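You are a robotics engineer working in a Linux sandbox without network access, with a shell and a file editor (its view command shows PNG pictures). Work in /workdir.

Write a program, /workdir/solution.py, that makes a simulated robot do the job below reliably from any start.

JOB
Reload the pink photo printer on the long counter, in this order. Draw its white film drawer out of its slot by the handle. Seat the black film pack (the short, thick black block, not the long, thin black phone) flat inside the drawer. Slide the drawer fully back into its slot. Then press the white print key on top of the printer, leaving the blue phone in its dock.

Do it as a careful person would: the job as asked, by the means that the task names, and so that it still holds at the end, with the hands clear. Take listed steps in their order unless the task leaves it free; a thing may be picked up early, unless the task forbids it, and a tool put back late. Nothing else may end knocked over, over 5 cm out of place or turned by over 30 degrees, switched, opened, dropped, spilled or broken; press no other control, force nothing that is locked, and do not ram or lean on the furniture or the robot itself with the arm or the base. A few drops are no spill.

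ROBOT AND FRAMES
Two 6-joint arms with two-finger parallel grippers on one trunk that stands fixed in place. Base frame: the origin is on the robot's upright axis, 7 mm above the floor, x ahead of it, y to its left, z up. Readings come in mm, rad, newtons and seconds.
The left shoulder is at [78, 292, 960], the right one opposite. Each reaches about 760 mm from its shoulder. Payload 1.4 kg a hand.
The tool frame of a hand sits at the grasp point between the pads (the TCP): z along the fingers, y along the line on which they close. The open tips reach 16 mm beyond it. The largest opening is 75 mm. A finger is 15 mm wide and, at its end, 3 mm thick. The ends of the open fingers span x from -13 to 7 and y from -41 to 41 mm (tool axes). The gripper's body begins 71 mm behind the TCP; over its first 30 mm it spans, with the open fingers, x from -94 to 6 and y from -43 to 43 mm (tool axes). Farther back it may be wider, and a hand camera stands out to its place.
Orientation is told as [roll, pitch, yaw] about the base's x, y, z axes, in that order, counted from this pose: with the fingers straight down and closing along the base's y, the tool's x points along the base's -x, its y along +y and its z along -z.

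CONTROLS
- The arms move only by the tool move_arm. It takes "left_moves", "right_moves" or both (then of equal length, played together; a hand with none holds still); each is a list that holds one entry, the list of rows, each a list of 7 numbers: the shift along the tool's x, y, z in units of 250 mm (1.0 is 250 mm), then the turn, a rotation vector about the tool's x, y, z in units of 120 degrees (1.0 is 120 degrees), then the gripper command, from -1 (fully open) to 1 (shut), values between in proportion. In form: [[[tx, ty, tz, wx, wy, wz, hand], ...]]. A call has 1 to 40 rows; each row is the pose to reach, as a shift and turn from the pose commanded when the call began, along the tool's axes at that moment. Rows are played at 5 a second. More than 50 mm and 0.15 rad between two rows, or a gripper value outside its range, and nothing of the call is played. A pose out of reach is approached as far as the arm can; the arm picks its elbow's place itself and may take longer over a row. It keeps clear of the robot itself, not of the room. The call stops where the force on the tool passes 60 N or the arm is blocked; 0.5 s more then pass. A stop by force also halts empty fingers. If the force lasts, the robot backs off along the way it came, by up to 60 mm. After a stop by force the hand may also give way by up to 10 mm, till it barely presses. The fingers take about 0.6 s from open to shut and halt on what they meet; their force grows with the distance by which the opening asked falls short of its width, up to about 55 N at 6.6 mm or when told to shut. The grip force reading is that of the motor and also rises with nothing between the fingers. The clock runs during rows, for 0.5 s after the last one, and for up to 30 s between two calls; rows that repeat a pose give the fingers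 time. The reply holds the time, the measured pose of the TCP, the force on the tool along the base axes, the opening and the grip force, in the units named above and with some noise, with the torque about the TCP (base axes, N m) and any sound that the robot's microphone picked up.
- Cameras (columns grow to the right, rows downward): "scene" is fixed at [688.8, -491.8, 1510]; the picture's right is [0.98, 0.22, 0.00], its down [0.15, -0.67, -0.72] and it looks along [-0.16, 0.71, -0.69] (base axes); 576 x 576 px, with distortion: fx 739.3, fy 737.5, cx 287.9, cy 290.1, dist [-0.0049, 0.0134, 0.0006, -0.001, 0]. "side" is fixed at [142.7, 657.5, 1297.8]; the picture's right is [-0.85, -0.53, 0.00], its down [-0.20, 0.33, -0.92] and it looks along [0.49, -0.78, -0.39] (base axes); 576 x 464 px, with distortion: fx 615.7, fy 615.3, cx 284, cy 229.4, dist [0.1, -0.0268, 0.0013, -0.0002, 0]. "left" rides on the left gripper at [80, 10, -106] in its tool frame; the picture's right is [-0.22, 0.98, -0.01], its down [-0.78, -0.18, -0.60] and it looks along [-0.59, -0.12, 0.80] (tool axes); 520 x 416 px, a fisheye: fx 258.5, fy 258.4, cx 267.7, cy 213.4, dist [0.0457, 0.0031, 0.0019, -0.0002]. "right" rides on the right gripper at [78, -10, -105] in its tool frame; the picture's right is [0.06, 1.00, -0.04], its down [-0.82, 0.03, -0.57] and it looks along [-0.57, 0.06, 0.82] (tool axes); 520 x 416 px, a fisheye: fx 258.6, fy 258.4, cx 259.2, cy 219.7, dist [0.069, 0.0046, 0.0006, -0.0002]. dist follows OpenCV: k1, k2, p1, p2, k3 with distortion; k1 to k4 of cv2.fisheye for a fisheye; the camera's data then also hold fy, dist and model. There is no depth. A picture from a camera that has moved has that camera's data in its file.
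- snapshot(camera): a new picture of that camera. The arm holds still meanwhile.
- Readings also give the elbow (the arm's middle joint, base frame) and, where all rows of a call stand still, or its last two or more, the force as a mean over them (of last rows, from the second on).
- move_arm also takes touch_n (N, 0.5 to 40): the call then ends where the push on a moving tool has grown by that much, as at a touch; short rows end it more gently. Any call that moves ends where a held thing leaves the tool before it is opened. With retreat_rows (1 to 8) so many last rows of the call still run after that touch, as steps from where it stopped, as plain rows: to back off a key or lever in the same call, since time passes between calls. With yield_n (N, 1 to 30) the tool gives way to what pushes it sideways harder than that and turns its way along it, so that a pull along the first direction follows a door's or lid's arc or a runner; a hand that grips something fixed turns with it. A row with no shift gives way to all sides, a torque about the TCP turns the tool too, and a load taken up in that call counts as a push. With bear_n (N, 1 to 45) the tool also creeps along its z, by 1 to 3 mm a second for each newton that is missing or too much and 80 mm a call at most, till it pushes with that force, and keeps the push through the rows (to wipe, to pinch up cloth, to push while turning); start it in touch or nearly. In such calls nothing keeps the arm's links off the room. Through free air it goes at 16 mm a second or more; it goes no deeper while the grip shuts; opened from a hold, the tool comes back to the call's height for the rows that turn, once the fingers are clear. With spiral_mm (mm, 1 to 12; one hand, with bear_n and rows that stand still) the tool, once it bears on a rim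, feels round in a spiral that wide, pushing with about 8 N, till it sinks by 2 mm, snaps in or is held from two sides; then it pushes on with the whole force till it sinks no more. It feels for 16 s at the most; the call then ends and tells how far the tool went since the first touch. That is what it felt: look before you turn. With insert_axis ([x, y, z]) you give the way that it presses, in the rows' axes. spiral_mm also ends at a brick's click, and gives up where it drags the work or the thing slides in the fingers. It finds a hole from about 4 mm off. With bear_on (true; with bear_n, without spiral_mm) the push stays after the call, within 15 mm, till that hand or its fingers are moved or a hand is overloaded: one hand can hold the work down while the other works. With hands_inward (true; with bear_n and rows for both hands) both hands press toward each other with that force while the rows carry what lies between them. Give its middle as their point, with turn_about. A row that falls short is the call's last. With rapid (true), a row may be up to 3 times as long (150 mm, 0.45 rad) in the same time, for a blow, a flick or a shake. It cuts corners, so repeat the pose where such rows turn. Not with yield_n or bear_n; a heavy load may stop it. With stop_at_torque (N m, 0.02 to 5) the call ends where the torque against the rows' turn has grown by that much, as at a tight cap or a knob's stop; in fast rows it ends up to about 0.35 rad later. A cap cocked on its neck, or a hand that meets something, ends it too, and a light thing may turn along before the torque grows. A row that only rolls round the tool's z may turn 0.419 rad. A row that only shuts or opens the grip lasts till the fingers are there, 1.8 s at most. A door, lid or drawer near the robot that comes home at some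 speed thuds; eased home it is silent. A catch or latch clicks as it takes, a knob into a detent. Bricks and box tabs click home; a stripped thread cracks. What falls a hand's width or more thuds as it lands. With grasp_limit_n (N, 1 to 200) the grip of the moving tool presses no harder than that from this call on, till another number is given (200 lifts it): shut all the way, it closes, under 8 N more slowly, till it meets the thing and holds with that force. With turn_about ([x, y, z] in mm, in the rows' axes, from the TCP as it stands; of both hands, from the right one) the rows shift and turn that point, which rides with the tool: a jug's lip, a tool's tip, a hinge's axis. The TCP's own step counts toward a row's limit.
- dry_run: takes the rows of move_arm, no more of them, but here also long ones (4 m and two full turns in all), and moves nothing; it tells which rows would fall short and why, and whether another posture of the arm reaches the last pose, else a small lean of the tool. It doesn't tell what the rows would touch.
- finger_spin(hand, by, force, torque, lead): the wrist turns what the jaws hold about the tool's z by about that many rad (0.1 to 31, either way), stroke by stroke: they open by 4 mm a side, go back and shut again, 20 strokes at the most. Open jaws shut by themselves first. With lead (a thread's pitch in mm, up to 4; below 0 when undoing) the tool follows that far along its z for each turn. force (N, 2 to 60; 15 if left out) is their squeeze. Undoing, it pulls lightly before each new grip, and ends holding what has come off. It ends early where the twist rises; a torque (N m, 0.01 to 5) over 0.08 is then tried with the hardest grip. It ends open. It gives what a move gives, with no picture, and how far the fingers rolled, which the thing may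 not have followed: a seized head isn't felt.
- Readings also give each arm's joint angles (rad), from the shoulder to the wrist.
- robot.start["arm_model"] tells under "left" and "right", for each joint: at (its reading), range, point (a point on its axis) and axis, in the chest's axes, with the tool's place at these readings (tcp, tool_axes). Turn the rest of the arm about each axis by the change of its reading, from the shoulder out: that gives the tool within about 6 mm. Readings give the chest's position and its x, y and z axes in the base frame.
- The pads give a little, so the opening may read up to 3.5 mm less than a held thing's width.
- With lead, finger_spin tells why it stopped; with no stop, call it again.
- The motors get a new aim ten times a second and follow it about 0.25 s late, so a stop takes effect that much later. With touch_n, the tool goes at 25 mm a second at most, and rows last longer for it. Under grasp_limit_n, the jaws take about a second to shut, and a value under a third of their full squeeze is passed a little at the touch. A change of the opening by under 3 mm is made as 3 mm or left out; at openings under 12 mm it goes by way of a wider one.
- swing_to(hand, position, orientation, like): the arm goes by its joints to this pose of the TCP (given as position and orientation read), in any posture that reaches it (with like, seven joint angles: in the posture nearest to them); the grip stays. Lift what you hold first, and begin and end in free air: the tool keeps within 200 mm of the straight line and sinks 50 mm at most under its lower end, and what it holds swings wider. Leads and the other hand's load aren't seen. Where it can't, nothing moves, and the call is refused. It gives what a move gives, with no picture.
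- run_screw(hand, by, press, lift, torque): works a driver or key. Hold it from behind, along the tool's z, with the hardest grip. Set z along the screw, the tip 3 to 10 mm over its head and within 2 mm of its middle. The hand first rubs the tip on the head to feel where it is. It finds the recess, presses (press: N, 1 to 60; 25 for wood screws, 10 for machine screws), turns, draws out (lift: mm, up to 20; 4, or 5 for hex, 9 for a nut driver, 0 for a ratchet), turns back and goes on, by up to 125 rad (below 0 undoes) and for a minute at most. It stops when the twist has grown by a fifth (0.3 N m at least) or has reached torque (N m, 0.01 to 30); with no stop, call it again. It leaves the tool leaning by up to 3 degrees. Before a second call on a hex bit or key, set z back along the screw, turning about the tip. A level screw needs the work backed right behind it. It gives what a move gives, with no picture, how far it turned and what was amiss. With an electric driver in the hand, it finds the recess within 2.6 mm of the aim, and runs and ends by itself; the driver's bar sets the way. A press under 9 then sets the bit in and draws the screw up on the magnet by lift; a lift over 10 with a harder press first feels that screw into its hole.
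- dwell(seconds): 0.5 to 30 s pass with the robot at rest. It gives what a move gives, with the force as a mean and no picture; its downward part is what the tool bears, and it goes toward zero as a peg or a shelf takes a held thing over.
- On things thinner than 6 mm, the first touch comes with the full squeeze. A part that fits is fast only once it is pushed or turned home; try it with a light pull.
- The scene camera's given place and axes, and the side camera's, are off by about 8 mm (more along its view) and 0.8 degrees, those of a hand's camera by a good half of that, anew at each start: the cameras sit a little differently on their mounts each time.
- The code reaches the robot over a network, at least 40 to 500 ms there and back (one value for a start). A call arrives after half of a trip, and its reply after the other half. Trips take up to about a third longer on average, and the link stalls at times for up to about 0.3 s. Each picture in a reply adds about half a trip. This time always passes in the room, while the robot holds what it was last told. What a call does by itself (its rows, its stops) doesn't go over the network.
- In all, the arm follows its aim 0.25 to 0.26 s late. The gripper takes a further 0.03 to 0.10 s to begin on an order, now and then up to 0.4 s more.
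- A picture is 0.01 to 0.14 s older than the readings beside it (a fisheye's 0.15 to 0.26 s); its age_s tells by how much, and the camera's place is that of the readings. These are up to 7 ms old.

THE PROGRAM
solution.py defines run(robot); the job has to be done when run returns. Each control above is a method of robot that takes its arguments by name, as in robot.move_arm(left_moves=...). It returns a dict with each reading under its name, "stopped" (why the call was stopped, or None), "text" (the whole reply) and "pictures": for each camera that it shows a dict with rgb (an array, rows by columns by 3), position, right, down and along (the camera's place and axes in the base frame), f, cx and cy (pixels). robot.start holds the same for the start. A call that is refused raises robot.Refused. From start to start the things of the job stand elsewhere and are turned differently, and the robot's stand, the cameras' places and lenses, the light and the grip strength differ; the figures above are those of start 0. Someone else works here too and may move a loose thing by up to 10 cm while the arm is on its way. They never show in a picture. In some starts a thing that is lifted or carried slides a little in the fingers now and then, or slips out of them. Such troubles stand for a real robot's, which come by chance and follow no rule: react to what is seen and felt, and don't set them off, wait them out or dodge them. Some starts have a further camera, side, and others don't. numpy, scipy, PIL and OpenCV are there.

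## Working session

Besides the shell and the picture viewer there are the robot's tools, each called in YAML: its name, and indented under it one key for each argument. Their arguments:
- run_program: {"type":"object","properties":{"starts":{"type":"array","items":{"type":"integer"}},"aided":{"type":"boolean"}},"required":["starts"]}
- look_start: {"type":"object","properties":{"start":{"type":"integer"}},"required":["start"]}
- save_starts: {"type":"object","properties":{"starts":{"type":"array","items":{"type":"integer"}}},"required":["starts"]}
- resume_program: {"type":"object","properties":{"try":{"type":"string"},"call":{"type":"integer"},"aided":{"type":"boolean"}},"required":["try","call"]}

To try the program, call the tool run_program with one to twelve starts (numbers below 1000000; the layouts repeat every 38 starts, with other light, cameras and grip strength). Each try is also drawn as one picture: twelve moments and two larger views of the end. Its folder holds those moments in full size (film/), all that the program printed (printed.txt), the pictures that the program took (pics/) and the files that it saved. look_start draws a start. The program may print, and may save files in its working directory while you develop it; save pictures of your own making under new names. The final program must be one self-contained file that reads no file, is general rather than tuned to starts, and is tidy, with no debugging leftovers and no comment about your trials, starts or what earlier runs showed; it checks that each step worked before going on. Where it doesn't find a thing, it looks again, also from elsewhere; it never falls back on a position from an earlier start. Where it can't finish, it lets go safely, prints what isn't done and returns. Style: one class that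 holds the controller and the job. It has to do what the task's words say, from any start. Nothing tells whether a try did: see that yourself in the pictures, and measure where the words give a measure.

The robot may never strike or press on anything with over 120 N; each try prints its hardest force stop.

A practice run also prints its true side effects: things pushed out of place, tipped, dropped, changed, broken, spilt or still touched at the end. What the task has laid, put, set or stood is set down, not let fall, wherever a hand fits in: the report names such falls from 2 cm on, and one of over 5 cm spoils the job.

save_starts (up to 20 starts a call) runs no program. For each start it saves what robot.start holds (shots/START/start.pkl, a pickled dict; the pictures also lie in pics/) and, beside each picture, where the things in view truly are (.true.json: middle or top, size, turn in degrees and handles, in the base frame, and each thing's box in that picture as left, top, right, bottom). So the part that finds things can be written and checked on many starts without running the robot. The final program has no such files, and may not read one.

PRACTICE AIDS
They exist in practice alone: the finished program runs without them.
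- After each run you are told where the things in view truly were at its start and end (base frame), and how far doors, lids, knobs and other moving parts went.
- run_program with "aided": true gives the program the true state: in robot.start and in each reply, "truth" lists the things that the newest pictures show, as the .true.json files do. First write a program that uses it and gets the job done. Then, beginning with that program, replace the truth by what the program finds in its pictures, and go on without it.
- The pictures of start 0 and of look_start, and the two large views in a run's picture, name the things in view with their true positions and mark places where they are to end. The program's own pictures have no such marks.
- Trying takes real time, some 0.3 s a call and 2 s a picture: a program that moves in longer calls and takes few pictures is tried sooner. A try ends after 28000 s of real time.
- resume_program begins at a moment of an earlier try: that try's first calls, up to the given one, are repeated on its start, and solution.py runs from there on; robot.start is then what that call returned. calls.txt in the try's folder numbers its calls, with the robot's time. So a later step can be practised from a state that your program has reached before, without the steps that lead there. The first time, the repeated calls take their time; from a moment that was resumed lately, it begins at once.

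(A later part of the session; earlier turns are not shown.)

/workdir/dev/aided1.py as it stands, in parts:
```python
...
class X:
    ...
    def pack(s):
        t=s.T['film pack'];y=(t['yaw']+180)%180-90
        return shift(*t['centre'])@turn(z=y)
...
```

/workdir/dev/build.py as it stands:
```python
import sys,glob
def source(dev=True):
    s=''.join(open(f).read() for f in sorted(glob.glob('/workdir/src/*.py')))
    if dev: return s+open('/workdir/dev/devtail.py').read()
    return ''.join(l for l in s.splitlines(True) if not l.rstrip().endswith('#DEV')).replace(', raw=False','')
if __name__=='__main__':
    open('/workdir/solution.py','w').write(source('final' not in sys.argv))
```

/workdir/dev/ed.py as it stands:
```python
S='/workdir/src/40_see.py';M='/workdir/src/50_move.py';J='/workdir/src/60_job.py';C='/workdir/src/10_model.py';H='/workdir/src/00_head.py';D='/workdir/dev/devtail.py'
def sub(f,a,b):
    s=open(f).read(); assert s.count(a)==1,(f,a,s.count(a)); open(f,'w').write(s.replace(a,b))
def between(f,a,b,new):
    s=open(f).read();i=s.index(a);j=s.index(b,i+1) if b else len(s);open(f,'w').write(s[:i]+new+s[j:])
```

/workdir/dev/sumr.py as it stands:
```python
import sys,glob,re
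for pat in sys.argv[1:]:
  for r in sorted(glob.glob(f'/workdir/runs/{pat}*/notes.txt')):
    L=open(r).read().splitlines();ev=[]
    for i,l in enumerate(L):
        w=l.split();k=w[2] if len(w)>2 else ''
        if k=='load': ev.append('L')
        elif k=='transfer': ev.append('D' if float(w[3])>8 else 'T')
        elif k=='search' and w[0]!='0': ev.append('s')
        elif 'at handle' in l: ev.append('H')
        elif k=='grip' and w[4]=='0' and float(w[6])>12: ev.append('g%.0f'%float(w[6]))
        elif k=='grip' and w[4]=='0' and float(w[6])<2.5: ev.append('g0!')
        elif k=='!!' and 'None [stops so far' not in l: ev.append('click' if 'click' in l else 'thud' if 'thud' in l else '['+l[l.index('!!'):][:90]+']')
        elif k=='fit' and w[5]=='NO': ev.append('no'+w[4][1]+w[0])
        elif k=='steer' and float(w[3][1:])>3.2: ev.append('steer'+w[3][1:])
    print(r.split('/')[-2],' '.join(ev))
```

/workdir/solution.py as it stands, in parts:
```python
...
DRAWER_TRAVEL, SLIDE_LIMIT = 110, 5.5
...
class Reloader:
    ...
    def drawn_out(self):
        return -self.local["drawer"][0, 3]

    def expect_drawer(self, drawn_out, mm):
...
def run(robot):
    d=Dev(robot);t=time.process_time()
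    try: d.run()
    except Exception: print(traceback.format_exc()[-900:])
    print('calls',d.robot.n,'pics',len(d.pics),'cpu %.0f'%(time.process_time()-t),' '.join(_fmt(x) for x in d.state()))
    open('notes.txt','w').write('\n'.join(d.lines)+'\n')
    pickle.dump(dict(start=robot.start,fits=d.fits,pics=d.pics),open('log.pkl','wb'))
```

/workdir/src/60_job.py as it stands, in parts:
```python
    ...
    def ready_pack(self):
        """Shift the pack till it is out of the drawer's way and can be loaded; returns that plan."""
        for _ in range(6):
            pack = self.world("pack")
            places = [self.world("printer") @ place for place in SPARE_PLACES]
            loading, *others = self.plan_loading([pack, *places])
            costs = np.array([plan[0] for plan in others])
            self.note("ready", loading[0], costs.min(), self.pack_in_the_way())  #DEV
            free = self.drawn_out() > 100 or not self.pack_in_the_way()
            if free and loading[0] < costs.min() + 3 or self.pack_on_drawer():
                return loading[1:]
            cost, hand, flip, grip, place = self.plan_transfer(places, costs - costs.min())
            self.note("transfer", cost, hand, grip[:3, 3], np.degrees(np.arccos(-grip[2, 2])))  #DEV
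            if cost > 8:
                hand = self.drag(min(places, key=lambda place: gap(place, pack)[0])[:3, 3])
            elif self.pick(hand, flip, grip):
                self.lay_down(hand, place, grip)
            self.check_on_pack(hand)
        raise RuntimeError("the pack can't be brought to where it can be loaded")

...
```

run_program:
  starts: [45,46,47,48,49,50,51,52]

```text
start 45: the program ran to its end; ended at 180 s after 110 calls; force stops 0; side effects: none; picture: runs/040_start45/film.png
truly, at the start (base frame, mm): film drawer middle [786.0, -53.0, 812.0], slid to 0.0 (shut 0.0, open 110.0); film pack middle [561.0, -222.0, 804.0], turned 148.0 degrees; film drawer top [790.0, -54.0, 808.0], turned -97.0 degrees; photo printer print key middle [758.0, -96.0, 858.0], slid to -0.0 (shut 0.0, open 3.0); mobile phone middle [538.0, -441.0, 799.0], turned 111.0 degrees
truly, at the end (base frame, mm): film drawer middle [787.0, -54.0, 812.0], slid to 0.6 (shut 0.0, open 110.0); film pack middle [787.0, -54.0, 817.0], turned 82.0 degrees; photo printer print key middle [759.0, -96.0, 858.0], slid to -0.0 (shut 0.0, open 3.0); mobile phone middle [538.0, -441.0, 799.0], turned 111.0 degrees; card pouch middle [502.0, -565.0, 795.0], turned 84.0 degrees; trip form middle [648.0, 385.0, 795.0], its own corners [[730.0, 484.0, 795.0], [582.0, 496.0, 795.0], [566.0, 286.0, 795.0], [714.0, 275.0, 795.0]], 100% lying open; card pouch middle [488.0, -694.0, 795.0], turned 84.0 degrees; filament printer switch middle [651.0, -697.0, 846.0], slid to 0.0 (shut 0.0, open 12.0)
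truly, parts that move: film drawer slides from 0 (shut) to 110 (open) mm: 0 at the start, 0 to 110 on the way, 0.6 at the end; photo printer print key slides from 0 (shut) to 3 (open) mm: -0 at the start, -0 to 3 on the way, -0 at the end; second counter top drawer slides from 0 (shut) to 448 (open) mm: 0 at the start, 0 to 0 on the way, 0 at the end; printer bed slides from -50 (shut) to 65 (open) mm: 0 at the start, 0 to 0 on the way, 0 at the end; print head slides from -65 (shut) to 80 (open) mm: 0 at the start, 0 to 0 on the way, 0 at the end; printer gantry slides from 0 (shut) to 66 (open) mm: 0.1 at the start, 0.1 to 0.1 on the way, 0.1 at the end; filament printer switch slides from 0 (shut) to 12 (open) mm: 0 at the start, 0 to 0 on the way, 0 at the end
Done: find the printer and the pack
Done: draw out the drawer
Done: seat the film pack
Done: shut the drawer
Done: press the print key
calls 110 pics 53 cpu 12 P [734.0 -38.1 801.7 -7.1] out 0.54 K drawer [57.1 0.00 22.0] [-0.00 0.00 0.00]

start 46: the program ran to its end; ended at 161 s after 109 calls; force stops 0; side effects: none; picture: runs/040_start46/film.png
truly, at the start (base frame, mm): film drawer middle [784.0, 101.0, 823.0], slid to 0.0 (shut 0.0, open 110.0); film pack middle [543.0, -156.0, 815.0], turned 76.0 degrees; film drawer top [788.0, 101.0, 819.0], turned -86.0 degrees; photo printer print key middle [764.0, 54.0, 869.0], slid to -0.0 (shut 0.0, open 3.0)
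truly, at the end (base frame, mm): film drawer middle [784.0, 102.0, 823.0], slid to 0.6 (shut 0.0, open 110.0); film pack middle [783.0, 104.0, 828.0], turned 92.0 degrees; film drawer top [787.0, 103.0, 819.0], turned -87.0 degrees; photo printer print key middle [763.0, 55.0, 869.0], slid to -0.0 (shut 0.0, open 3.0); trip form middle [564.0, 505.0, 806.0], its own corners [[625.0, 618.0, 806.0], [478.0, 601.0, 806.0], [503.0, 392.0, 806.0], [649.0, 409.0, 806.0]], 100% lying open; card pouch middle [603.0, -455.0, 806.0], turned 95.0 degrees; mobile phone middle [615.0, -335.0, 810.0], turned 96.0 degrees; card pouch middle [614.0, -584.0, 806.0], turned 95.0 degrees; paper stack middle [563.0, 766.0, 811.0], turned 0.0 degrees
truly, parts that move: film drawer slides from 0 (shut) to 110 (open) mm: 0 at the start, 0 to 110 on the way, 0.6 at the end; photo printer print key slides from 0 (shut) to 3 (open) mm: -0 at the start, -0 to 3 on the way, -0 at the end; printer bed slides from -50 (shut) to 65 (open) mm: 0 at the start, 0 to 0 on the way, 0 at the end; second counter top drawer slides from 0 (shut) to 448 (open) mm: 0 at the start, 0 to 0 on the way, 0 at the end
Done: find the printer and the pack
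Done: draw out the drawer
Done: seat the film pack
Done: shut the drawer
Done: press the print key
calls 109 pics 52 cpu 11 P [735.0 93.9 807.7 3.0] out 0.98 K drawer [57.1 0.00 22.0] [-0.00 -0.00 -0.00]

start 47: the program ran to its end; ended at 157 s after 115 calls; force stops 0; side effects: none; picture: runs/040_start47/film.png
truly, at the start (base frame, mm): film drawer middle [774.0, 106.0, 817.0], slid to 0.0 (shut 0.0, open 110.0); film pack middle [661.0, -94.0, 809.0], turned -71.0 degrees; photo printer print key middle [753.0, 59.0, 864.0], slid to -0.0 (shut 0.0, open 3.0); mobile phone middle [595.0, -316.0, 805.0], turned 71.0 degrees; card pouch middle [583.0, -446.0, 801.0], turned 94.0 degrees; card pouch middle [591.0, -576.0, 801.0], turned 94.0 degrees; filament printer switch middle [752.0, -551.0, 851.0], slid to 0.0 (shut 0.0, open 12.0); printer bed middle [837.0, -375.0, 860.0], slid to 0.0 (shut -50.0, open 65.0)
truly, at the end (base frame, mm): film drawer middle [775.0, 106.0, 817.0], slid to 0.3 (shut 0.0, open 110.0); film pack middle [777.0, 107.0, 822.0], turned -88.0 degrees; photo printer print key middle [754.0, 59.0, 864.0], slid to -0.0 (shut 0.0, open 3.0); trip form middle [562.0, 514.0, 800.0], its own corners [[625.0, 626.0, 800.0], [478.0, 612.0, 800.0], [498.0, 403.0, 800.0], [645.0, 417.0, 801.0]], 100% lying open; card pouch middle [583.0, -446.0, 801.0], turned 94.0 degrees; mobile phone middle [595.0, -316.0, 805.0], turned 71.0 degrees; card pouch middle [591.0, -576.0, 801.0], turned 94.0 degrees
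truly, parts that move: film drawer slides from 0 (shut) to 110 (open) mm: 0 at the start, 0 to 110 on the way, 0.3 at the end; photo printer print key slides from 0 (shut) to 3 (open) mm: -0 at the start, -0 to 3 on the way, -0 at the end; filament printer switch slides from 0 (shut) to 12 (open) mm: 0 at the start, 0 to 0 on the way, 0 at the end; printer bed slides from -50 (shut) to 65 (open) mm: 0 at the start, 0 to 0 on the way, 0 at the end; second counter top drawer slides from 0 (shut) to 448 (open) mm: 0 at the start, 0 to 0 on the way, 0 at the end; print head slides from -65 (shut) to 80 (open) mm: 0 at the start, 0 to 0 on the way, 0 at the end; printer gantry slides from 0 (shut) to 66 (open) mm: 0.1 at the start, 0.1 to 0.1 on the way, 0.1 at the end
Done: find the printer and the pack
Done: draw out the drawer
Done: seat the film pack
Done: shut the drawer
Done: press the print key
calls 115 pics 55 cpu 15 P [721.3 121.0 803.7 3.1] out 0.46 K drawer [57.1 -0.00 22.0] [-0.00 0.00 -0.00]

start 48: the program ran to its end; ended at 304 s after 180 calls; force stops 0; side effects: none; picture: runs/040_start48/film.png
truly, at the start (base frame, mm): film drawer middle [774.0, 21.0, 808.0], slid to 0.0 (shut 0.0, open 110.0); film pack middle [493.0, -7.0, 800.0], turned -94.0 degrees; film drawer top [778.0, 20.0, 804.0], turned -94.0 degrees; photo printer print key middle [747.0, -24.0, 854.0], slid to -0.0 (shut 0.0, open 3.0); mobile phone middle [544.0, -382.0, 795.0], turned 47.0 degrees
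truly, at the end (base frame, mm): film drawer middle [776.0, 22.0, 808.0], slid to 0.0 (shut 0.0, open 110.0); film pack middle [777.0, 22.0, 813.0], turned -95.0 degrees; film drawer top [779.0, 21.0, 804.0], turned -97.0 degrees; photo printer print key middle [747.0, -21.0, 854.0], slid to -0.0 (shut 0.0, open 3.0); mobile phone middle [544.0, -382.0, 795.0], turned 47.0 degrees; card pouch middle [551.0, -537.0, 791.0], turned 56.0 degrees; trip form middle [612.0, 451.0, 791.0], its own corners [[689.0, 554.0, 791.0], [541.0, 558.0, 791.0], [536.0, 348.0, 791.0], [684.0, 344.0, 791.0]], 100% lying open; card pouch middle [510.0, -635.0, 792.0], turned 87.0 degrees
truly, parts that move: film drawer slides from 0 (shut) to 110 (open) mm: 0 at the start, 0 to 110 on the way, 0 at the end; photo printer print key slides from 0 (shut) to 3 (open) mm: -0 at the start, -0 to 3 on the way, -0 at the end; second counter top drawer slides from 0 (shut) to 448 (open) mm: 67.2 at the start, 67.2 to 67.2 on the way, 67.2 at the end; printer bed slides from -50 (shut) to 65 (open) mm: 0 at the start, 0 to 0 on the way, 0 at the end; filament printer switch slides from 0 (shut) to 12 (open) mm: 0 at the start, 0 to 0 on the way, 0 at the end
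Done: find the printer and the pack
Done: draw out the drawer
Done: seat the film pack
Done: shut the drawer
Done: press the print key
calls 180 pics 86 cpu 18 P [725.8 18.4 788.7 -7.5] out 0.49 K drawer [55.8 -0.00 22.0] [0.00 -0.00 0.00]

start 49: the program ran to its end; ended at 151 s after 113 calls; force stops 0; side effects: none; picture: runs/040_start49/film.png
truly, at the start (base frame, mm): film drawer middle [779.0, 62.0, 813.0], slid to 0.0 (shut 0.0, open 110.0); film pack middle [607.0, -133.0, 805.0], turned -149.0 degrees; film drawer top [783.0, 62.0, 809.0], turned -91.0 degrees; photo printer print key middle [755.0, 17.0, 859.0], slid to -0.0 (shut 0.0, open 3.0)
truly, at the end (base frame, mm): film drawer middle [780.0, 62.0, 813.0], slid to 0.7 (shut 0.0, open 110.0); film pack middle [781.0, 62.0, 818.0], turned -92.0 degrees; film drawer top [784.0, 62.0, 809.0], turned -92.0 degrees; photo printer print key middle [756.0, 17.0, 859.0], slid to -0.0 (shut 0.0, open 3.0); card pouch middle [549.0, -475.0, 796.0], turned 89.0 degrees; mobile phone middle [572.0, -346.0, 800.0], turned 58.0 degrees; trip form middle [597.0, 484.0, 796.0], its own corners [[668.0, 591.0, 796.0], [520.0, 587.0, 796.0], [525.0, 377.0, 796.0], [673.0, 381.0, 796.0]], 100% lying open; card pouch middle [548.0, -605.0, 796.0], turned 89.0 degrees; filament printer switch middle [711.0, -592.0, 847.0], slid to 0.0 (shut 0.0, open 12.0)
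truly, parts that move: film drawer slides from 0 (shut) to 110 (open) mm: 0 at the start, 0 to 110 on the way, 0.7 at the end; photo printer print key slides from 0 (shut) to 3 (open) mm: -0 at the start, -0 to 3 on the way, -0 at the end; printer bed slides from -50 (shut) to 65 (open) mm: 0 at the start, 0 to 0 on the way, 0 at the end; second counter top drawer slides from 0 (shut) to 448 (open) mm: 0 at the start, 0 to 0 on the way, 0 at the end; print head slides from -65 (shut) to 80 (open) mm: 0 at the start, 0 to 0 on the way, 0 at the end; printer gantry slides from 0 (shut) to 66 (open) mm: 0.1 at the start, 0.1 to 0.1 on the way, 0.1 at the end; filament printer switch slides from 0 (shut) to 12 (open) mm: 0 at the start, 0 to 0 on the way, 0 at the end
Done: find the printer and the pack
Done: draw out the drawer
Done: seat the film pack
Done: shut the drawer
Done: press the print key
calls 113 pics 55 cpu 14 P [728.6 76.1 802.5 -1.3] out 1.1 K drawer [57.0 0.00 22.0] [0.00 0.00 0.00]

start 50: the program ran to its end; ended at 191 s after 120 calls; force stops 0; side effects: none; picture: runs/040_start50/film.png
truly, at the start (base frame, mm): film drawer middle [783.0, -37.0, 813.0], slid to 0.0 (shut 0.0, open 110.0); film pack middle [550.0, 22.0, 805.0], turned 158.0 degrees; film drawer top [786.0, -37.0, 809.0], turned -97.0 degrees; photo printer print key middle [754.0, -80.0, 860.0], slid to -0.0 (shut 0.0, open 3.0); mobile phone middle [537.0, -445.0, 801.0], turned 99.0 degrees
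truly, at the end (base frame, mm): film drawer middle [783.0, -37.0, 813.0], slid to 0.7 (shut 0.0, open 110.0); film pack middle [785.0, -37.0, 818.0], turned 83.0 degrees; film drawer top [786.0, -37.0, 809.0], turned -97.0 degrees; photo printer print key middle [755.0, -80.0, 860.0], slid to -0.0 (shut 0.0, open 3.0); mobile phone middle [537.0, -445.0, 801.0], turned 99.0 degrees; card pouch middle [503.0, -550.0, 797.0], turned 84.0 degrees; trip form middle [641.0, 401.0, 796.0], its own corners [[722.0, 500.0, 796.0], [574.0, 510.0, 796.0], [560.0, 301.0, 796.0], [707.0, 291.0, 797.0]], 100% lying open; card pouch middle [489.0, -679.0, 797.0], turned 84.0 degrees
truly, parts that move: film drawer slides from 0 (shut) to 110 (open) mm: 0 at the start, 0 to 110 on the way, 0.7 at the end; photo printer print key slides from 0 (shut) to 3 (open) mm: -0 at the start, -0 to 3 on the way, -0 at the end; second counter top drawer slides from 0 (shut) to 448 (open) mm: 0 at the start, 0 to 0 on the way, 0 at the end; printer bed slides from -50 (shut) to 65 (open) mm: 0 at the start, 0 to 0 on the way, 0 at the end; printer gantry slides from 0 (shut) to 66 (open) mm: 0.1 at the start, 0.1 to 0.1 on the way, 0.1 at the end
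Done: find the printer and the pack
Done: draw out the drawer
Done: seat the film pack
Done: shut the drawer
Done: press the print key
calls 120 pics 55 cpu 13 P [731.7 -26.0 801.2 -6.4] out 0.81 K drawer [56.9 -0.00 22.0] [-0.00 0.00 0.00]

start 51: the program ran to its end; ended at 146 s after 113 calls; force stops 0; side effects: none; picture: runs/040_start51/film.png
truly, at the start (base frame, mm): film drawer middle [767.0, 88.0, 817.0], slid to 0.0 (shut 0.0, open 110.0); film pack middle [590.0, -108.0, 808.0], turned -109.0 degrees; photo printer print key middle [747.0, 40.0, 863.0], slid to -0.0 (shut 0.0, open 3.0); trip form middle [542.0, 488.0, 800.0], its own corners [[601.0, 602.0, 800.0], [455.0, 583.0, 800.0], [482.0, 375.0, 800.0], [628.0, 394.0, 800.0]], 100% lying open
truly, at the end (base frame, mm): film drawer middle [768.0, 88.0, 817.0], slid to 0.0 (shut 0.0, open 110.0); film pack middle [773.0, 87.0, 821.0], turned -85.0 degrees; film drawer top [772.0, 88.0, 812.0], turned -86.0 degrees; photo printer print key middle [748.0, 40.0, 863.0], slid to -0.0 (shut 0.0, open 3.0); trip form middle [542.0, 488.0, 800.0], its own corners [[601.0, 602.0, 800.0], [455.0, 583.0, 800.0], [482.0, 375.0, 800.0], [628.0, 394.0, 800.0]], 100% lying open; card pouch middle [593.0, -471.0, 800.0], turned 95.0 degrees; mobile phone middle [612.0, -349.0, 804.0], turned 95.0 degrees; card pouch middle [605.0, -600.0, 800.0], turned 95.0 degrees
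truly, parts that move: film drawer slides from 0 (shut) to 110 (open) mm: 0 at the start, 0 to 110 on the way, 0 at the end; photo printer print key slides from 0 (shut) to 3 (open) mm: -0 at the start, -0 to 3 on the way, -0 at the end; second counter top drawer slides from 0 (shut) to 448 (open) mm: 0 at the start, 0 to 0 on the way, 0 at the end; printer bed slides from -50 (shut) to 65 (open) mm: 0 at the start, 0 to 0 on the way, 0 at the end
Done: find the printer and the pack
Done: draw out the drawer
Done: seat the film pack
Done: shut the drawer
Done: press the print key
calls 113 pics 56 cpu 16 P [719.2 85.1 804.7 4.8] out 0.21 K drawer [56.9 -0.00 22.0] [-0.00 0.00 0.00]

start 52: the program ran to its end; ended at 137 s after 105 calls; force stops 0; side effects: none; picture: runs/040_start52/film.png
truly, at the start (base frame, mm): film drawer middle [797.0, 59.0, 808.0], slid to 0.0 (shut 0.0, open 110.0); film pack middle [552.0, -99.0, 800.0], turned -93.0 degrees; film drawer top [800.0, 59.0, 804.0], turned -92.0 degrees; photo printer print key middle [772.0, 14.0, 854.0], slid to -0.0 (shut 0.0, open 3.0)
truly, at the end (base frame, mm): film drawer middle [798.0, 59.0, 808.0], slid to 0.0 (shut 0.0, open 110.0); film pack middle [801.0, 60.0, 813.0], turned -91.0 degrees; photo printer print key middle [773.0, 14.0, 854.0], slid to -0.0 (shut 0.0, open 3.0); card pouch middle [579.0, -504.0, 791.0], turned 74.0 degrees; mobile phone middle [594.0, -348.0, 795.0], turned 86.0 degrees; card pouch middle [538.0, -660.0, 791.0], turned 81.0 degrees
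truly, parts that move: film drawer slides from 0 (shut) to 110 (open) mm: 0 at the start, 0 to 110 on the way, 0 at the end; photo printer print key slides from 0 (shut) to 3 (open) mm: -0 at the start, -0 to 3 on the way, -0 at the end; second counter top drawer slides from 0 (shut) to 448 (open) mm: 38 at the start, 38 to 38 on the way, 38 at the end
Done: find the printer and the pack
Done: draw out the drawer
Done: seat the film pack
Done: shut the drawer
Done: press the print key
calls 105 pics 49 cpu 11 P [750.4 61.3 791.5 -1.9] out 0.27 K drawer [57.0 -0.00 22.0] [0.00 0.00 0.00]
```

```bash
cd /workdir/dev && python3 - <<'E'
from ed import *
sub(J,"            if cost > 8:\n","            if cost > 8 or pack[2, 2] < np.cos(np.radians(8)):\n")
E
python3 sumr.py 040; grep -h "SEATED" ../runs/040*/notes.txt; cut -c1-140 ../runs/040_start48/notes.txt | grep -v "printer OK\|trim\|glide\|travel\|steer\|pack OK"
```

```text
040_start45 s s H L g63 H click
040_start46 H L g63 H steer3.7 click
040_start47 T noa7 noa8 T g63 noa18 H L g63 H thud click
040_start48 noe0 noi0 H H L g63 H click
040_start49 T noa7 noa8 noa9 s H L nor48 nor48 g63 H thud click
040_start50 T g63 H L g63 H thud click
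040_start51 s s H L noa41 noa42 noa43 s s L g63 H thud click
040_start52 H L g63 H thud click
66 105s SEATED? 0.93 0.82 0.58 [0.13 0.11]
62 89s SEATED? 0.85 1.00 0.62 [0.13 0.15]
74 100s SEATED? 1.2 1.1 0.69 [0.17 0.12]
109 183s SEATED? 0.89 0.74 0.41 [0.17 0.11]
67 91s SEATED? 0.84 0.85 0.56 [0.10 0.11]
78 126s SEATED? 1.0 1.0 0.65 [0.23 0.13]
72 91s SEATED? 1.2 1.2 0.69 [0.11 0.13]
58 74s SEATED? 1.1 1.1 0.72 [0.13 0.14]
0 0s   fit left left NO 0.50 106
0 0s   fit right right NO 0.48 108
0 0s search scene printer [0.87 0] [0.87 0]
0 0s   found True P [723.2 18.9 789.7 -4.7] out -0.00 K counter [-719.3 -78.0 4200.0] [0.00 0.00 4.7]
0 0s search scene pack [0.85 0.81 -0.60 -0.76 -0.76] [-1.1 -1.1 0.85 0.81 -0.76 -0.76 -0.60 -1.1 -1.1 -1.1]
0 0s   found True P [724.3 15.7 790.1 -5.0] out -0.00 K counter [-225.3 -49.7 9.0] [0.00 -0.00 -0.90]
2 4s   fit right right OK 0.79 102
4 8s   fit left left OK 0.76 106
4 8s ready 1.0 1.0 False
16 29s at handle [-0.56 1.5 -0.78]
17 31s     grip left 0 w 6.1 moved [-0.60 -0.30 -1.6]
21 34s haul -12.0 1.5 lag 5.5 slid -0.68 out 5.4
24 38s haul -25.0 4.3 lag 1.1 slid -0.86 out 28.6
25 41s     grip left 0 w 6.1 moved [0.20 0.60 0.30]
26 43s     grip left 20 w 20.2 moved [-4.1 -0.80 -4.6]
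29 45s steady [-3.9 [12 -57.3 61.7]] 56
29 45s ready 1.0 1.0 False
29 45s steady [-3.9 [12 -57.3 61.7]] 56
29 45s steady [-3.9 [12 -57.3 61.7]] 56
42 81s at handle [-0.46 1.3 -0.61]
43 83s     grip left 0 w 6.3 moved [-0.50 0.80 -1.0]
48 88s haul -11.0 4.8 lag 2.2 slid 0.08 out 37.6
51 91s haul -11.0 5.9 lag 1.2 slid -0.13 out 47.0
54 94s haul -11.0 6.5 lag -1.3 slid -0.12 out 59.1
57 97s haul -11.0 5.9 lag -0.77 slid -0.04 out 71.0
60 100s haul -11.0 5.5 lag 1.2 slid -0.12 out 81.6
63 104s haul -11.0 6.1 lag -0.45 slid 0.03 out 92.6
66 107s haul -11.0 5.9 lag 0.07 slid 0.07 out 103.9
69 111s haul -8.6 5.9 lag 0.24 slid -0.07 out 113.1
72 115s haul 5.6 6.1 lag -0.90 slid 2.4 out 112.7
75 118s haul 5.2 5.6 lag 1.2 slid 3.7 out 109.8
76 122s     grip left 0 w 6.1 moved [-2.2 -2.5 -1.0]
79 129s     grip left 20 w 20.2 moved [-1.5 -0.40 -2.3]
81 131s steady [-4.0 [12 -57.3 61.7]] 56
81 131s ready 1.0 1.0 False
81 131s load left [-15.0 0.00 9.6] 46.0 4
92 158s at pack [-1.0 0.89 -1.4]
93 161s     grip left 0 w 63.2 moved [0.70 0.10 -0.10]
106 178s     grip left 72 w 72.2 moved [-0.30 -0.30 -1.8]
109 183s SEATED? 0.89 0.74 0.41 [0.17 0.11]
109 183s steady [-4.0 [12 -57.3 61.7]] 56
120 214s at handle [0.06 -0.61 0.33]
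121 216s     grip left 0 w 6.3 moved [0.20 0.00 -0.20]
126 222s haul 11.0 5.6 lag -0.91 slid 0.29 out 100.4
129 225s haul 11.0 5.2 lag 1.3 slid 0.54 out 90.7
132 228s haul 11.0 5.8 lag 0.32 slid 0.69 out 80.5
135 231s haul 11.0 6.0 lag 0.29 slid 0.83 out 69.4
138 234s haul 11.0 6.1 lag 0.38 slid 0.84 out 58.8
141 238s haul 11.0 6.3 lag 0.06 slid 0.94 out 47.7
144 241s haul 11.0 6.3 lag 0.79 slid 1.0 out 37.3
147 244s haul 11.0 6.7 lag 0.65 slid 1.1 out 27.2
150 247s haul 11.0 7.0 lag -0.12 slid 1.3 out 16.1
153 250s haul 11.0 7.0 lag 0.26 slid 0.87 out 4.8
156 253s haul 7.3 7.1 lag 1.6 slid 2.2 out 0.94
159 256s haul 3.4 7.9 lag 2.3 slid 3.1 out 0.85
162 260s haul 3.4 9.1 lag 1.8 slid 4.1 out 0.45
163 263s     grip left 0 w 6.1 moved [-1.8 -1.7 -0.70]
166 270s     grip left 20 w 20.1 moved [2.8 0.40 1.8]
168 272s touch 0.93
175 290s key 1 [-0.12 0.18 1.5] 
176 290s !! move_arm None [heard: click]
176 292s key 2.5 [-0.17 -0.44 -1.1] heard: click
177 293s key 4.5 [-1.3 0.82 -3.0] heard: click
```

```bash
cd /workdir/dev && for s in 45 46 47 49 50 51 52; do echo == $s; grep "haul\|grip\|printer OK\|glide\|touch" ../runs/040_start$s/notes.txt | awk '/touch/{n=NR} {a[NR]=$0} END{for(i=n-13;i<n;i++) print a[i]}' | grep -v "scene\|glide" | sed 's/P \[[^]]*\]//; s/arm.*//' | cut -c1-110; done
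```

```text
== 45
87 136s haul 25.0 1.4 lag -0.76 slid 0.28 out 24.4
90 140s   fit right printer OK 0.67 303  out 3.7 
90 140s haul 20.4 1.0 lag -0.13 slid 0.38 out 3.7
93 143s   fit right printer OK 0.81 290  out -0.05 
93 143s haul 6.2 1.0 lag 2.5 slid 0.66 out -0.05
94 147s     grip right 0 w 6.2 moved [0.10 -0.20 0.10]
95 149s     grip right 20 w 20.2 moved [-0.60 1.2 0.30]
97 151s   fit right printer OK 0.82 345  out 0.37 
== 46
80 114s haul 25.0 2.5 lag 1.5 slid 0.21 out 49.3
83 118s   fit left printer OK 0.72 374  out 21.1 
83 118s haul 25.0 3.2 lag -0.19 slid 0.31 out 21.1
86 121s   fit left printer OK 0.77 391  out 0.51 
86 121s haul 17.1 3.1 lag -0.18 slid 0.43 out 0.51
87 124s     grip left 0 w 6.1 moved [0.10 -0.10 -0.10]
88 125s     grip left 20 w 20.2 moved [2.4 -1.0 1.3]
90 127s   fit left printer OK 0.84 352  out 0.32 
== 47
93 123s haul 25.0 1.0 lag 0.57 slid 0.00 out 22.6
96 125s   fit left printer OK 0.66 384  out 4.1 
96 125s haul 18.6 1.3 lag -0.46 slid -0.03 out 4.1
99 128s   fit left printer OK 0.80 377  out 0.11 
99 128s haul 6.6 1.1 lag 2.7 slid 0.12 out 0.11
100 130s     grip left 0 w 6.1 moved [0.00 0.10 0.00]
101 132s     grip left 20 w 20.1 moved [-0.50 -1.1 0.00]
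103 134s   fit left printer OK 0.80 364  out 0.29 
== 49
88 115s haul 25.0 1.0 lag 0.30 slid 0.14 out 21.6
91 117s   fit left printer OK 0.71 336  out 5.1 
91 117s haul 17.6 1.1 lag 0.92 slid 0.25 out 5.1
94 120s   fit left printer OK 0.80 342  out 0.26 
94 120s haul 7.6 1.6 lag 2.4 slid 0.76 out 0.26
95 122s     grip left 0 w 5.9 moved [-0.10 0.10 0.00]
96 124s     grip left 20 w 20.1 moved [1.1 0.10 0.90]
98 125s   fit left printer OK 0.84 328  out 0.86 
== 50
99 154s haul 25.0 1.0 lag 0.74 slid 0.13 out 23.2
102 158s   fit right printer OK 0.69 384  out 3.6 
102 158s haul 19.2 1.4 lag -1.1 slid 0.22 out 3.6
105 161s   fit right printer OK 0.79 372  out 0.01 
105 161s haul 6.1 1.0 lag 2.6 slid 0.24 out 0.01
106 164s     grip right 0 w 5.9 moved [0.30 -0.10 0.30]
107 166s     grip right 20 w 20.0 moved [2.0 0.60 2.3]
109 168s   fit right printer OK 0.83 344  out 0.65 
== 51
91 113s haul 25.0 1.4 lag -0.31 slid 0.07 out 24.0
94 116s   fit left printer OK 0.66 335  out 4.3 
94 116s haul 20.0 1.2 lag -0.09 slid 0.13 out 4.3
97 118s   fit left printer OK 0.82 330  out 0.33 
97 118s haul 6.8 1.2 lag 2.4 slid 0.38 out 0.33
98 121s     grip left 0 w 5.9 moved [0.20 0.10 0.10]
99 122s     grip left 20 w 20.0 moved [2.9 2.1 2.5]
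101 124s   fit left printer OK 0.88 319  out -0.20 
== 52
80 100s haul 25.0 1.1 lag 0.88 slid 0.22 out 20.9
83 102s   fit left printer OK 0.67 363  out 4.4 
83 102s haul 16.9 1.6 lag -0.05 slid 0.25 out 4.4
86 105s   fit left printer OK 0.79 389  out -0.37 
86 105s haul 6.9 1.5 lag 1.9 slid 0.70 out -0.37
87 107s     grip left 0 w 5.9 moved [0.10 0.00 0.30]
88 109s     grip left 20 w 19.9 moved [3.2 0.50 4.0]
90 111s   fit left printer OK 0.84 378  out -0.14 
```

```bash
cd /workdir/dev && python3 - <<'E'
from ed import *
sub(S,'''        return -self.local["drawer"][0, 3]
''','''        return np.clip(-self.local["drawer"][0, 3], 0, DRAWER_TRAVEL)
''')
E
python3 build.py && sed -i 's/d=Dev(robot);t=/d=Dev(robot);d.needs_steadying=True;t=/' ../solution.py && grep -c "d.needs_steadying=True" ../solution.py
```

```text
1
```

run_program:
  starts: [56,82,83,53,90]

```text
start 56: the program ran to its end; ended at 365 s after 233 calls; force stops 0; side effects: none; picture: runs/041_start56/film.png
truly, at the start (base frame, mm): film drawer middle [774.0, 168.0, 816.0], slid to 0.0 (shut 0.0, open 110.0); film pack middle [604.0, 133.0, 808.0], turned -67.0 degrees; film drawer top [778.0, 168.0, 812.0], turned -84.0 degrees; photo printer print key middle [756.0, 120.0, 863.0], slid to -0.0 (shut 0.0, open 3.0)
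truly, at the end (base frame, mm): film drawer middle [777.0, 168.0, 816.0], slid to 0.3 (shut 0.0, open 110.0); film pack middle [778.0, 169.0, 821.0], turned -86.0 degrees; film drawer top [781.0, 168.0, 812.0], turned -85.0 degrees; photo printer print key middle [758.0, 120.0, 863.0], slid to -0.0 (shut 0.0, open 3.0); trip form middle [539.0, 563.0, 800.0], its own corners [[596.0, 678.0, 799.0], [450.0, 655.0, 800.0], [482.0, 448.0, 800.0], [628.0, 470.0, 800.0]], 100% lying open; card pouch middle [625.0, -406.0, 800.0], turned 61.0 degrees; mobile phone middle [632.0, -265.0, 804.0], turned 157.0 degrees; card pouch middle [662.0, -519.0, 800.0], turned 100.0 degrees
truly, parts that move: film drawer slides from 0 (shut) to 110 (open) mm: 0 at the start, 0 to 110 on the way, 0.3 at the end; photo printer print key slides from 0 (shut) to 3 (open) mm: -0 at the start, -0 to 3 on the way, -0 at the end; printer bed slides from -50 (shut) to 65 (open) mm: 0 at the start, 0 to 0 on the way, 0 at the end; second counter top drawer slides from 0 (shut) to 448 (open) mm: 25.8 at the start, 25.8 to 25.8 on the way, 25.8 at the end; printer gantry slides from 0 (shut) to 66 (open) mm: 0.1 at the start, 0.1 to 0.1 on the way, 0.1 at the end; print head slides from -65 (shut) to 80 (open) mm: 0 at the start, 0 to 0 on the way, 0 at the end
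Done: find the printer and the pack
Done: draw out the drawer
Done: seat the film pack
Done: shut the drawer
Done: press the print key
calls 233 pics 104 cpu 31 P [720.2 169.8 809.1 4.7] out 0.63 K drawer [56.9 0.00 22.0] [-0.00 -0.00 0.00]

start 82: the program ran to its end; ended at 284 s after 179 calls; force stops 0; side effects: none; picture: runs/041_start82/film.png
truly, at the start (base frame, mm): film drawer middle [794.0, -6.0, 821.0], slid to 0.0 (shut 0.0, open 110.0); film pack middle [554.0, -7.0, 813.0], turned 158.0 degrees; film drawer top [798.0, -6.0, 817.0], turned -89.0 degrees; photo printer print key middle [771.0, -53.0, 868.0], slid to -0.0 (shut 0.0, open 3.0)
truly, at the end (base frame, mm): film drawer middle [795.0, -7.0, 821.0], slid to 0.3 (shut 0.0, open 110.0); film pack middle [797.0, -7.0, 826.0], turned 91.0 degrees; film drawer top [799.0, -7.0, 817.0], turned -89.0 degrees; photo printer print key middle [773.0, -53.0, 868.0], slid to -0.0 (shut 0.0, open 3.0); trip form middle [595.0, 408.0, 805.0], its own corners [[662.0, 518.0, 804.0], [515.0, 509.0, 805.0], [528.0, 299.0, 805.0], [676.0, 308.0, 805.0]], 100% lying open; mobile phone middle [604.0, -433.0, 809.0], turned 97.0 degrees; card pouch middle [585.0, -552.0, 805.0], turned 92.0 degrees; paper stack middle [608.0, 669.0, 810.0], turned -3.0 degrees; card pouch middle [588.0, -682.0, 805.0], turned 92.0 degrees
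truly, parts that move: film drawer slides from 0 (shut) to 110 (open) mm: 0 at the start, 0 to 107.5 on the way, 0.3 at the end; photo printer print key slides from 0 (shut) to 3 (open) mm: -0 at the start, -0 to 3 on the way, -0 at the end; second counter top drawer slides from 0 (shut) to 448 (open) mm: 0 at the start, 0 to 0 on the way, 0 at the end; printer bed slides from -50 (shut) to 65 (open) mm: 0 at the start, 0 to 0 on the way, 0 at the end; laminator switch slides from 0 (shut) to 12 (open) mm: 0 at the start, 0 to 0 on the way, 0 at the end; printer gantry slides from 0 (shut) to 66 (open) mm: 0.1 at the start, 0.1 to 0.1 on the way, 0.1 at the end
Done: find the printer and the pack
Done: draw out the drawer
Done: seat the film pack
Done: shut the drawer
Done: press the print key
calls 179 pics 80 cpu 20 P [741.7 -9.5 802.0 0.97] out 0.78 K drawer [56.0 0.00 22.0] [-0.00 -0.00 -0.00]

start 83: the program ran to its end; ended at 140 s after 97 calls; force stops 0; side effects: none; picture: runs/041_start83/film.png
truly, at the start (base frame, mm): film drawer middle [786.0, -53.0, 812.0], slid to 0.0 (shut 0.0, open 110.0); film pack middle [561.0, -222.0, 804.0], turned 148.0 degrees; film drawer top [790.0, -54.0, 808.0], turned -97.0 degrees; photo printer print key middle [758.0, -96.0, 858.0], slid to -0.0 (shut 0.0, open 3.0); mobile phone middle [538.0, -441.0, 799.0], turned 111.0 degrees
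truly, at the end (base frame, mm): film drawer middle [786.0, -53.0, 812.0], slid to 0.0 (shut 0.0, open 110.0); film pack middle [536.0, -190.0, 804.0], turned 107.0 degrees; film drawer top [790.0, -54.0, 808.0], turned -97.0 degrees; photo printer print key middle [758.0, -96.0, 858.0], slid to -0.0 (shut 0.0, open 3.0); mobile phone middle [538.0, -441.0, 799.0], turned 111.0 degrees; card pouch middle [502.0, -565.0, 795.0], turned 84.0 degrees; trip form middle [648.0, 385.0, 795.0], its own corners [[730.0, 484.0, 795.0], [582.0, 496.0, 795.0], [566.0, 286.0, 795.0], [714.0, 275.0, 795.0]], 100% lying open; card pouch middle [488.0, -694.0, 795.0], turned 84.0 degrees; filament printer switch middle [651.0, -697.0, 846.0], slid to 0.0 (shut 0.0, open 12.0)
truly, parts that move: film drawer slides from 0 (shut) to 110 (open) mm: 0 at the start, 0 to 0 on the way, 0 at the end; photo printer print key slides from 0 (shut) to 3 (open) mm: -0 at the start, -0 to -0 on the way, -0 at the end; second counter top drawer slides from 0 (shut) to 448 (open) mm: 0 at the start, 0 to 0 on the way, 0 at the end; printer bed slides from -50 (shut) to 65 (open) mm: 0 at the start, 0 to 0 on the way, 0 at the end; print head slides from -65 (shut) to 80 (open) mm: 0 at the start, 0 to 0 on the way, 0 at the end; printer gantry slides from 0 (shut) to 66 (open) mm: 0.1 at the start, 0.1 to 0.1 on the way, 0.1 at the end; filament printer switch slides from 0 (shut) to 12 (open) mm: 0 at the start, 0 to 0 on the way, 0 at the end
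Done: find the printer and the pack
Not done: draw out the drawer, seat the film pack, shut the drawer, press the print key (the pack can't be brought to where it can be loaded)
calls 97 pics 36 cpu 16 P [731.9 -41.3 805.1 -7.4] out 0.00 K counter [-177.0 -173.7 9.0] [0.00 -0.00 25.2]

start 53: the program ran to its end; ended at 232 s after 158 calls; force stops 0; side effects: none; picture: runs/041_start53/film.png
truly, at the start (base frame, mm): film drawer middle [759.0, 156.0, 812.0], slid to 0.0 (shut 0.0, open 110.0); film pack middle [546.0, 28.0, 804.0], turned -129.0 degrees; film drawer top [762.0, 156.0, 808.0], turned -84.0 degrees; photo printer print key middle [740.0, 108.0, 858.0], slid to -0.0 (shut 0.0, open 3.0)
truly, at the end (base frame, mm): film drawer middle [759.0, 156.0, 812.0], slid to 0.8 (shut 0.0, open 110.0); film pack middle [767.0, 154.0, 817.0], turned -83.0 degrees; film drawer top [763.0, 156.0, 808.0], turned -85.0 degrees; photo printer print key middle [741.0, 108.0, 858.0], slid to -0.0 (shut 0.0, open 3.0); trip form middle [525.0, 552.0, 795.0], its own corners [[582.0, 667.0, 795.0], [436.0, 645.0, 795.0], [467.0, 437.0, 795.0], [614.0, 459.0, 795.0]], 100% lying open; card pouch middle [636.0, -407.0, 795.0], turned 48.0 degrees; mobile phone middle [618.0, -291.0, 800.0], turned 39.0 degrees; card pouch middle [649.0, -502.0, 796.0], turned 133.0 degrees
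truly, parts that move: film drawer slides from 0 (shut) to 110 (open) mm: 0 at the start, 0 to 110 on the way, 0.8 at the end; photo printer print key slides from 0 (shut) to 3 (open) mm: -0 at the start, -0 to 3 on the way, -0 at the end; printer bed slides from -50 (shut) to 65 (open) mm: 0 at the start, 0 to 0 on the way, 0 at the end; second counter top drawer slides from 0 (shut) to 448 (open) mm: 75.7 at the start, 75.7 to 75.7 on the way, 75.7 at the end; print head slides from -65 (shut) to 80 (open) mm: 0 at the start, 0 to 0 on the way, 0 at the end
Done: find the printer and the pack
Done: draw out the drawer
Done: seat the film pack
Done: shut the drawer
Done: press the print key
calls 158 pics 76 cpu 15 P [705.2 152.4 800.4 5.3] out 0.94 K drawer [57.0 0.00 22.0] [-0.00 0.00 0.00]

start 90: the program ran to its end; ended at 283 s after 162 calls; force stops 0; side effects: none; picture: runs/041_start90/film.png
truly, at the start (base frame, mm): film drawer middle [797.0, 59.0, 808.0], slid to 0.0 (shut 0.0, open 110.0); film pack middle [552.0, -99.0, 800.0], turned -93.0 degrees; film drawer top [800.0, 59.0, 804.0], turned -92.0 degrees; photo printer print key middle [772.0, 14.0, 854.0], slid to -0.0 (shut 0.0, open 3.0)
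truly, at the end (base frame, mm): film drawer middle [798.0, 60.0, 808.0], slid to 0.6 (shut 0.0, open 110.0); film pack middle [797.0, 61.0, 813.0], turned -92.0 degrees; photo printer print key middle [773.0, 15.0, 854.0], slid to -0.0 (shut 0.0, open 3.0); mobile phone middle [594.0, -348.0, 795.0], turned 86.0 degrees; card pouch middle [579.0, -504.0, 791.0], turned 74.0 degrees; trip form middle [617.0, 483.0, 791.0], its own corners [[689.0, 589.0, 791.0], [541.0, 586.0, 791.0], [545.0, 376.0, 791.0], [693.0, 379.0, 791.0]], 100% lying open; card pouch middle [538.0, -660.0, 791.0], turned 81.0 degrees
truly, parts that move: film drawer slides from 0 (shut) to 110 (open) mm: 0 at the start, 0 to 110 on the way, 0.6 at the end; photo printer print key slides from 0 (shut) to 3 (open) mm: -0 at the start, -0 to 2.5 on the way, -0 at the end; second counter top drawer slides from 0 (shut) to 448 (open) mm: 38 at the start, 38 to 38 on the way, 38 at the end; printer bed slides from -50 (shut) to 65 (open) mm: 0 at the start, 0 to 0 on the way, 0 at the end; printer gantry slides from 0 (shut) to 66 (open) mm: 0.1 at the start, 0.1 to 0.1 on the way, 0.1 at the end; print head slides from -65 (shut) to 80 (open) mm: 0 at the start, 0 to 0 on the way, 0 at the end
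Done: find the printer and the pack
Done: draw out the drawer
Done: seat the film pack
Done: shut the drawer
Done: press the print key
calls 162 pics 76 cpu 15 P [751.7 60.6 797.0 -2.4] out 1.1 K drawer [57.0 0.00 22.0] [0.00 -0.00 0.00]
```

```bash
cd /workdir/dev && python3 sumr.py 041; cut -c1-140 ../runs/041_start83/notes.txt | grep "ready\|transfer\|steady"; echo; tail -22 ../runs/041_start90/notes.txt | cut -c1-150; echo;  cut -c1-140 ../runs/041_start56/notes.txt | grep "ready\|transfer\|steady\|haul\|load\|key\|touch\|at "
```

```text
041_start53 noi0 noa13 H L g64 H click click click click
041_start56 T g63 T g63 T g63 T g63 H nor82 nor82 nor85 nor85 nor88 nor88 nor91 nor91 nor100 nor103 nor103 nor106 nor106 L g63 [!! move_arm stopped in row 5 (left hand): the held thing left the tool; the commanded pose] L g63 H nor169 nor169 nor184 nor184 nor187 nor187 thud click
041_start82 T g63 T g63 H nor52 L g63 H nor152 nor152 nor155 thud click
041_start83 T noa9 g63 noa19 T g63 T g63 noa48 T g63 T g63 T g63
041_start90 H L g63 H thud click
4 7s steady [-3.2 [12 57.3 61.7]] 56
4 7s ready 1.5 1.5 True
4 7s steady [-3.2 [12 57.3 61.7]] 56
4 7s transfer 0.23 right [0.00 0.00 11.0] 25.0
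23 37s steady [-3.1 [12 57.3 61.7]] 56
23 37s ready 2.0 2.0 True
23 37s steady [-3.1 [12 57.3 61.7]] 56
23 37s transfer 0.02 right [0.00 0.00 11.0] 25.0
39 58s steady [-3.1 [12 57.3 61.7]] 56
39 58s ready 2.5 2.5 True
39 58s steady [-3.1 [12 57.3 61.7]] 56
39 58s transfer 0.03 right [0.00 0.00 11.0] 25.0
52 78s steady [-3.2 [12 57.3 61.7]] 56
52 78s ready 1.5 1.5 True
52 78s steady [-3.2 [12 57.3 61.7]] 56
52 78s transfer 0.06 right [0.00 0.00 11.0] 25.0
67 98s steady [-3.2 [12 57.3 61.7]] 56
67 98s ready 1.5 1.5 True
67 98s steady [-3.2 [12 57.3 61.7]] 56
67 98s transfer 0.01 right [0.00 0.00 11.0] 25.0
83 118s steady [-3.1 [12 57.3 61.7]] 56
83 118s ready 1.8 1.8 True
83 118s steady [-3.1 [12 57.3 61.7]] 56
83 118s transfer 0.02 right [0.00 0.00 11.0] 25.0

148 253s     trim 3 err [2.0 -0.98 -0.68] 2.0
149 253s   fit left printer OK 0.70 400 P [751.5 60.6 797.0 -2.4] out 1.0 arm [1.7 0.41 7.9]
151 257s     trim 2 err [-1.1 0.42 -2.6] 3.9
152 257s   fit left printer OK 0.71 414 P [751.7 60.6 797.0 -2.4] out 1.1 arm [0.78 0.79 8.1]
152 257s steer [2.6 0] [2.3 -0.88 2.5]
153 260s     glide left [769.1 20.2 868.6] err [-1.2 -0.82 -0.80] 0.37 q 0.59 w 0.00
154 261s     glide left [769.1 20.2 866.6] err [-1.2 -0.72 -1.4] 0.45 q 0.59 w 0.00
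154 261s key 1 [-1.2 -0.84 -1.5] 
155 262s     glide left [769.1 20.2 866.6] err [-0.66 -0.32 -2.1] 0.36 q 0.58 w 0.00
155 262s key 2.5 [-0.69 -0.39 -2.2] 
156 264s     glide left [769.1 20.2 866.6] err [-0.96 -0.72 -4.0] 0.58 q 0.58 w 0.00
156 264s key 4.5 [-0.99 -0.81 -4.1] 
157 266s     glide left [769.1 20.2 866.6] err [-1.5 -1.1 -5.9] 0.46 q 0.59 w 0.00
157 266s key 7 [-1.5 -1.2 -6.0] 
158 266s !! move_arm None [heard: click]
158 267s     glide left [769.1 20.2 866.6] err [-2.8 -0.72 -9.7] 1.5 q 0.59 w 0.00
158 267s key 10 [-2.9 -0.89 -10.1] heard: click
159 269s     glide left [769.1 20.2 866.6] err [-3.5 -1.1 -13.0] 2.1 q 0.59 w 0.00
159 269s key 14 [-3.6 -1.3 -13.5] heard: click
160 273s     glide left [769.1 20.2 866.6] err [3.0 0.38 11.7] 1.7 q 0.57 w 0.00
161 275s     glide left [769.1 20.2 898.6] err [-0.46 1.6 -4.6] 0.11 q 0.63 w 0.00
161 275s travel left [340.0 410.0 1010.0] [-6 -6 -6 10]

4 8s steady [4.4 [7 -62.3 61.7]] 52
4 8s ready 0.92 0.62 True
4 8s steady [4.4 [7 -62.3 61.7]] 52
4 8s transfer 0.94 left [0.00 0.00 10.6] 35.0
12 23s at pack [-0.07 0.78 -1.5]
20 36s steady [1.4 [7 -62.3 61.7]] 52
20 36s ready 0.62 0.62 True
20 36s steady [1.4 [7 -62.3 61.7]] 52
20 36s transfer 0.13 left [0.00 0.00 10.6] 35.0
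25 44s at pack [-0.43 -1.5 0.05]
33 56s steady [4.3 [7 -62.3 61.7]] 52
33 56s ready 0.62 0.62 True
33 56s steady [4.3 [7 -62.3 61.7]] 52
33 56s transfer 0.05 left [-12.0 0.00 11.0] 25.0
38 64s at pack [-0.40 -0.65 -0.43]
46 76s steady [1.7 [7 -62.3 61.7]] 52
46 76s ready 0.62 0.62 True
46 76s steady [1.7 [7 -62.3 61.7]] 52
46 76s transfer 0.04 left [-12.0 0.00 11.0] 25.0
52 86s at pack [-1.4 0.91 -0.28]
60 98s steady [1.7 [7 -62.3 61.7]] 52
60 98s ready 0.62 0.62 False
60 98s steady [1.7 [7 -62.3 61.7]] 52
60 98s steady [1.7 [7 -62.3 61.7]] 52
73 130s at handle [-0.10 -1.6 -0.34]
79 137s haul -11.0 1.5 lag 1.4 slid -0.09 out 11.3
82 140s haul -11.0 2.2 lag 0.63 slid -0.13 out 21.2
85 143s haul -11.0 2.5 lag -0.26 slid -0.06 out 32.6
88 146s haul -11.0 2.4 lag -0.07 slid -0.08 out 43.7
91 148s haul -11.0 2.4 lag -0.04 slid -0.10 out 54.8
94 151s haul -11.0 2.4 lag 1.3 slid -0.08 out 64.1
97 154s haul -11.0 3.0 lag 0.76 slid -0.15 out 74.6
100 157s haul -11.0 3.4 lag -0.36 slid -0.21 out 85.4
103 160s haul -11.0 3.2 lag 0.64 slid -0.17 out 96.5
106 164s haul -9.5 3.5 lag -1.5 slid -0.23 out 106.3
109 167s haul -6.2 2.8 lag 1.8 slid -0.16 out 110.0
115 179s steady [-0.20 [7 -62.3 61.7]] 52
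115 179s ready 0.62 0.62 False
115 179s load left [-15.0 0.00 10.7] 34.0 4
124 203s at pack [-0.90 0.65 -0.92]
129 209s steady [-0.05 [7 -62.3 61.7]] 52
129 209s ready 0.62 0.62 False
129 209s load left [-15.0 0.00 10.7] 34.0 4
136 218s at pack [-0.73 1.1 -0.03]
152 239s steady [0.11 [7 -62.3 61.7]] 52
163 269s at handle [0.71 -1.9 0.75]
169 277s haul 11.0 2.8 lag -3.0 slid -0.04 out 97.8
172 280s haul 11.0 1.3 lag 1.0 slid -0.03 out 90.7
175 283s haul 11.0 1.8 lag -1.2 slid -0.09 out 77.2
178 286s haul 11.0 1.2 lag -0.05 slid -0.09 out 65.6
181 288s haul 11.0 1.2 lag 0.24 slid -0.08 out 54.8
184 291s haul 11.0 1.3 lag 0.95 slid -0.05 out 44.8
187 294s haul 11.0 1.8 lag 0.52 slid -0.01 out 34.4
190 296s haul 11.0 2.1 lag 0.04 slid -0.03 out 24.0
193 299s haul 11.0 2.1 lag -0.24 slid -0.02 out 11.9
196 303s haul 7.9 2.0 lag -0.36 slid -0.04 out 3.6
199 306s haul 6.1 1.8 lag 3.1 slid -0.00 out 0.98
202 309s haul 3.5 3.3 lag 2.6 slid 0.05 out 1.2
205 311s haul 3.7 4.7 lag 3.2 slid 0.29 out 1.3
208 314s haul 3.8 6.3 lag 2.9 slid 0.67 out 0.95
211 317s haul 3.4 7.7 lag 2.7 slid 0.92 out 1.0
214 319s haul 3.5 9.1 lag 2.2 slid 1.7 out 0.67
220 331s touch 0.42
228 351s key 1 [-0.52 -0.08 -1.9] heard: click
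229 352s key 2.5 [-1.6 0.94 -2.5] heard: click
230 354s key 4.5 [-1.1 0.95 -4.2] heard: click
```

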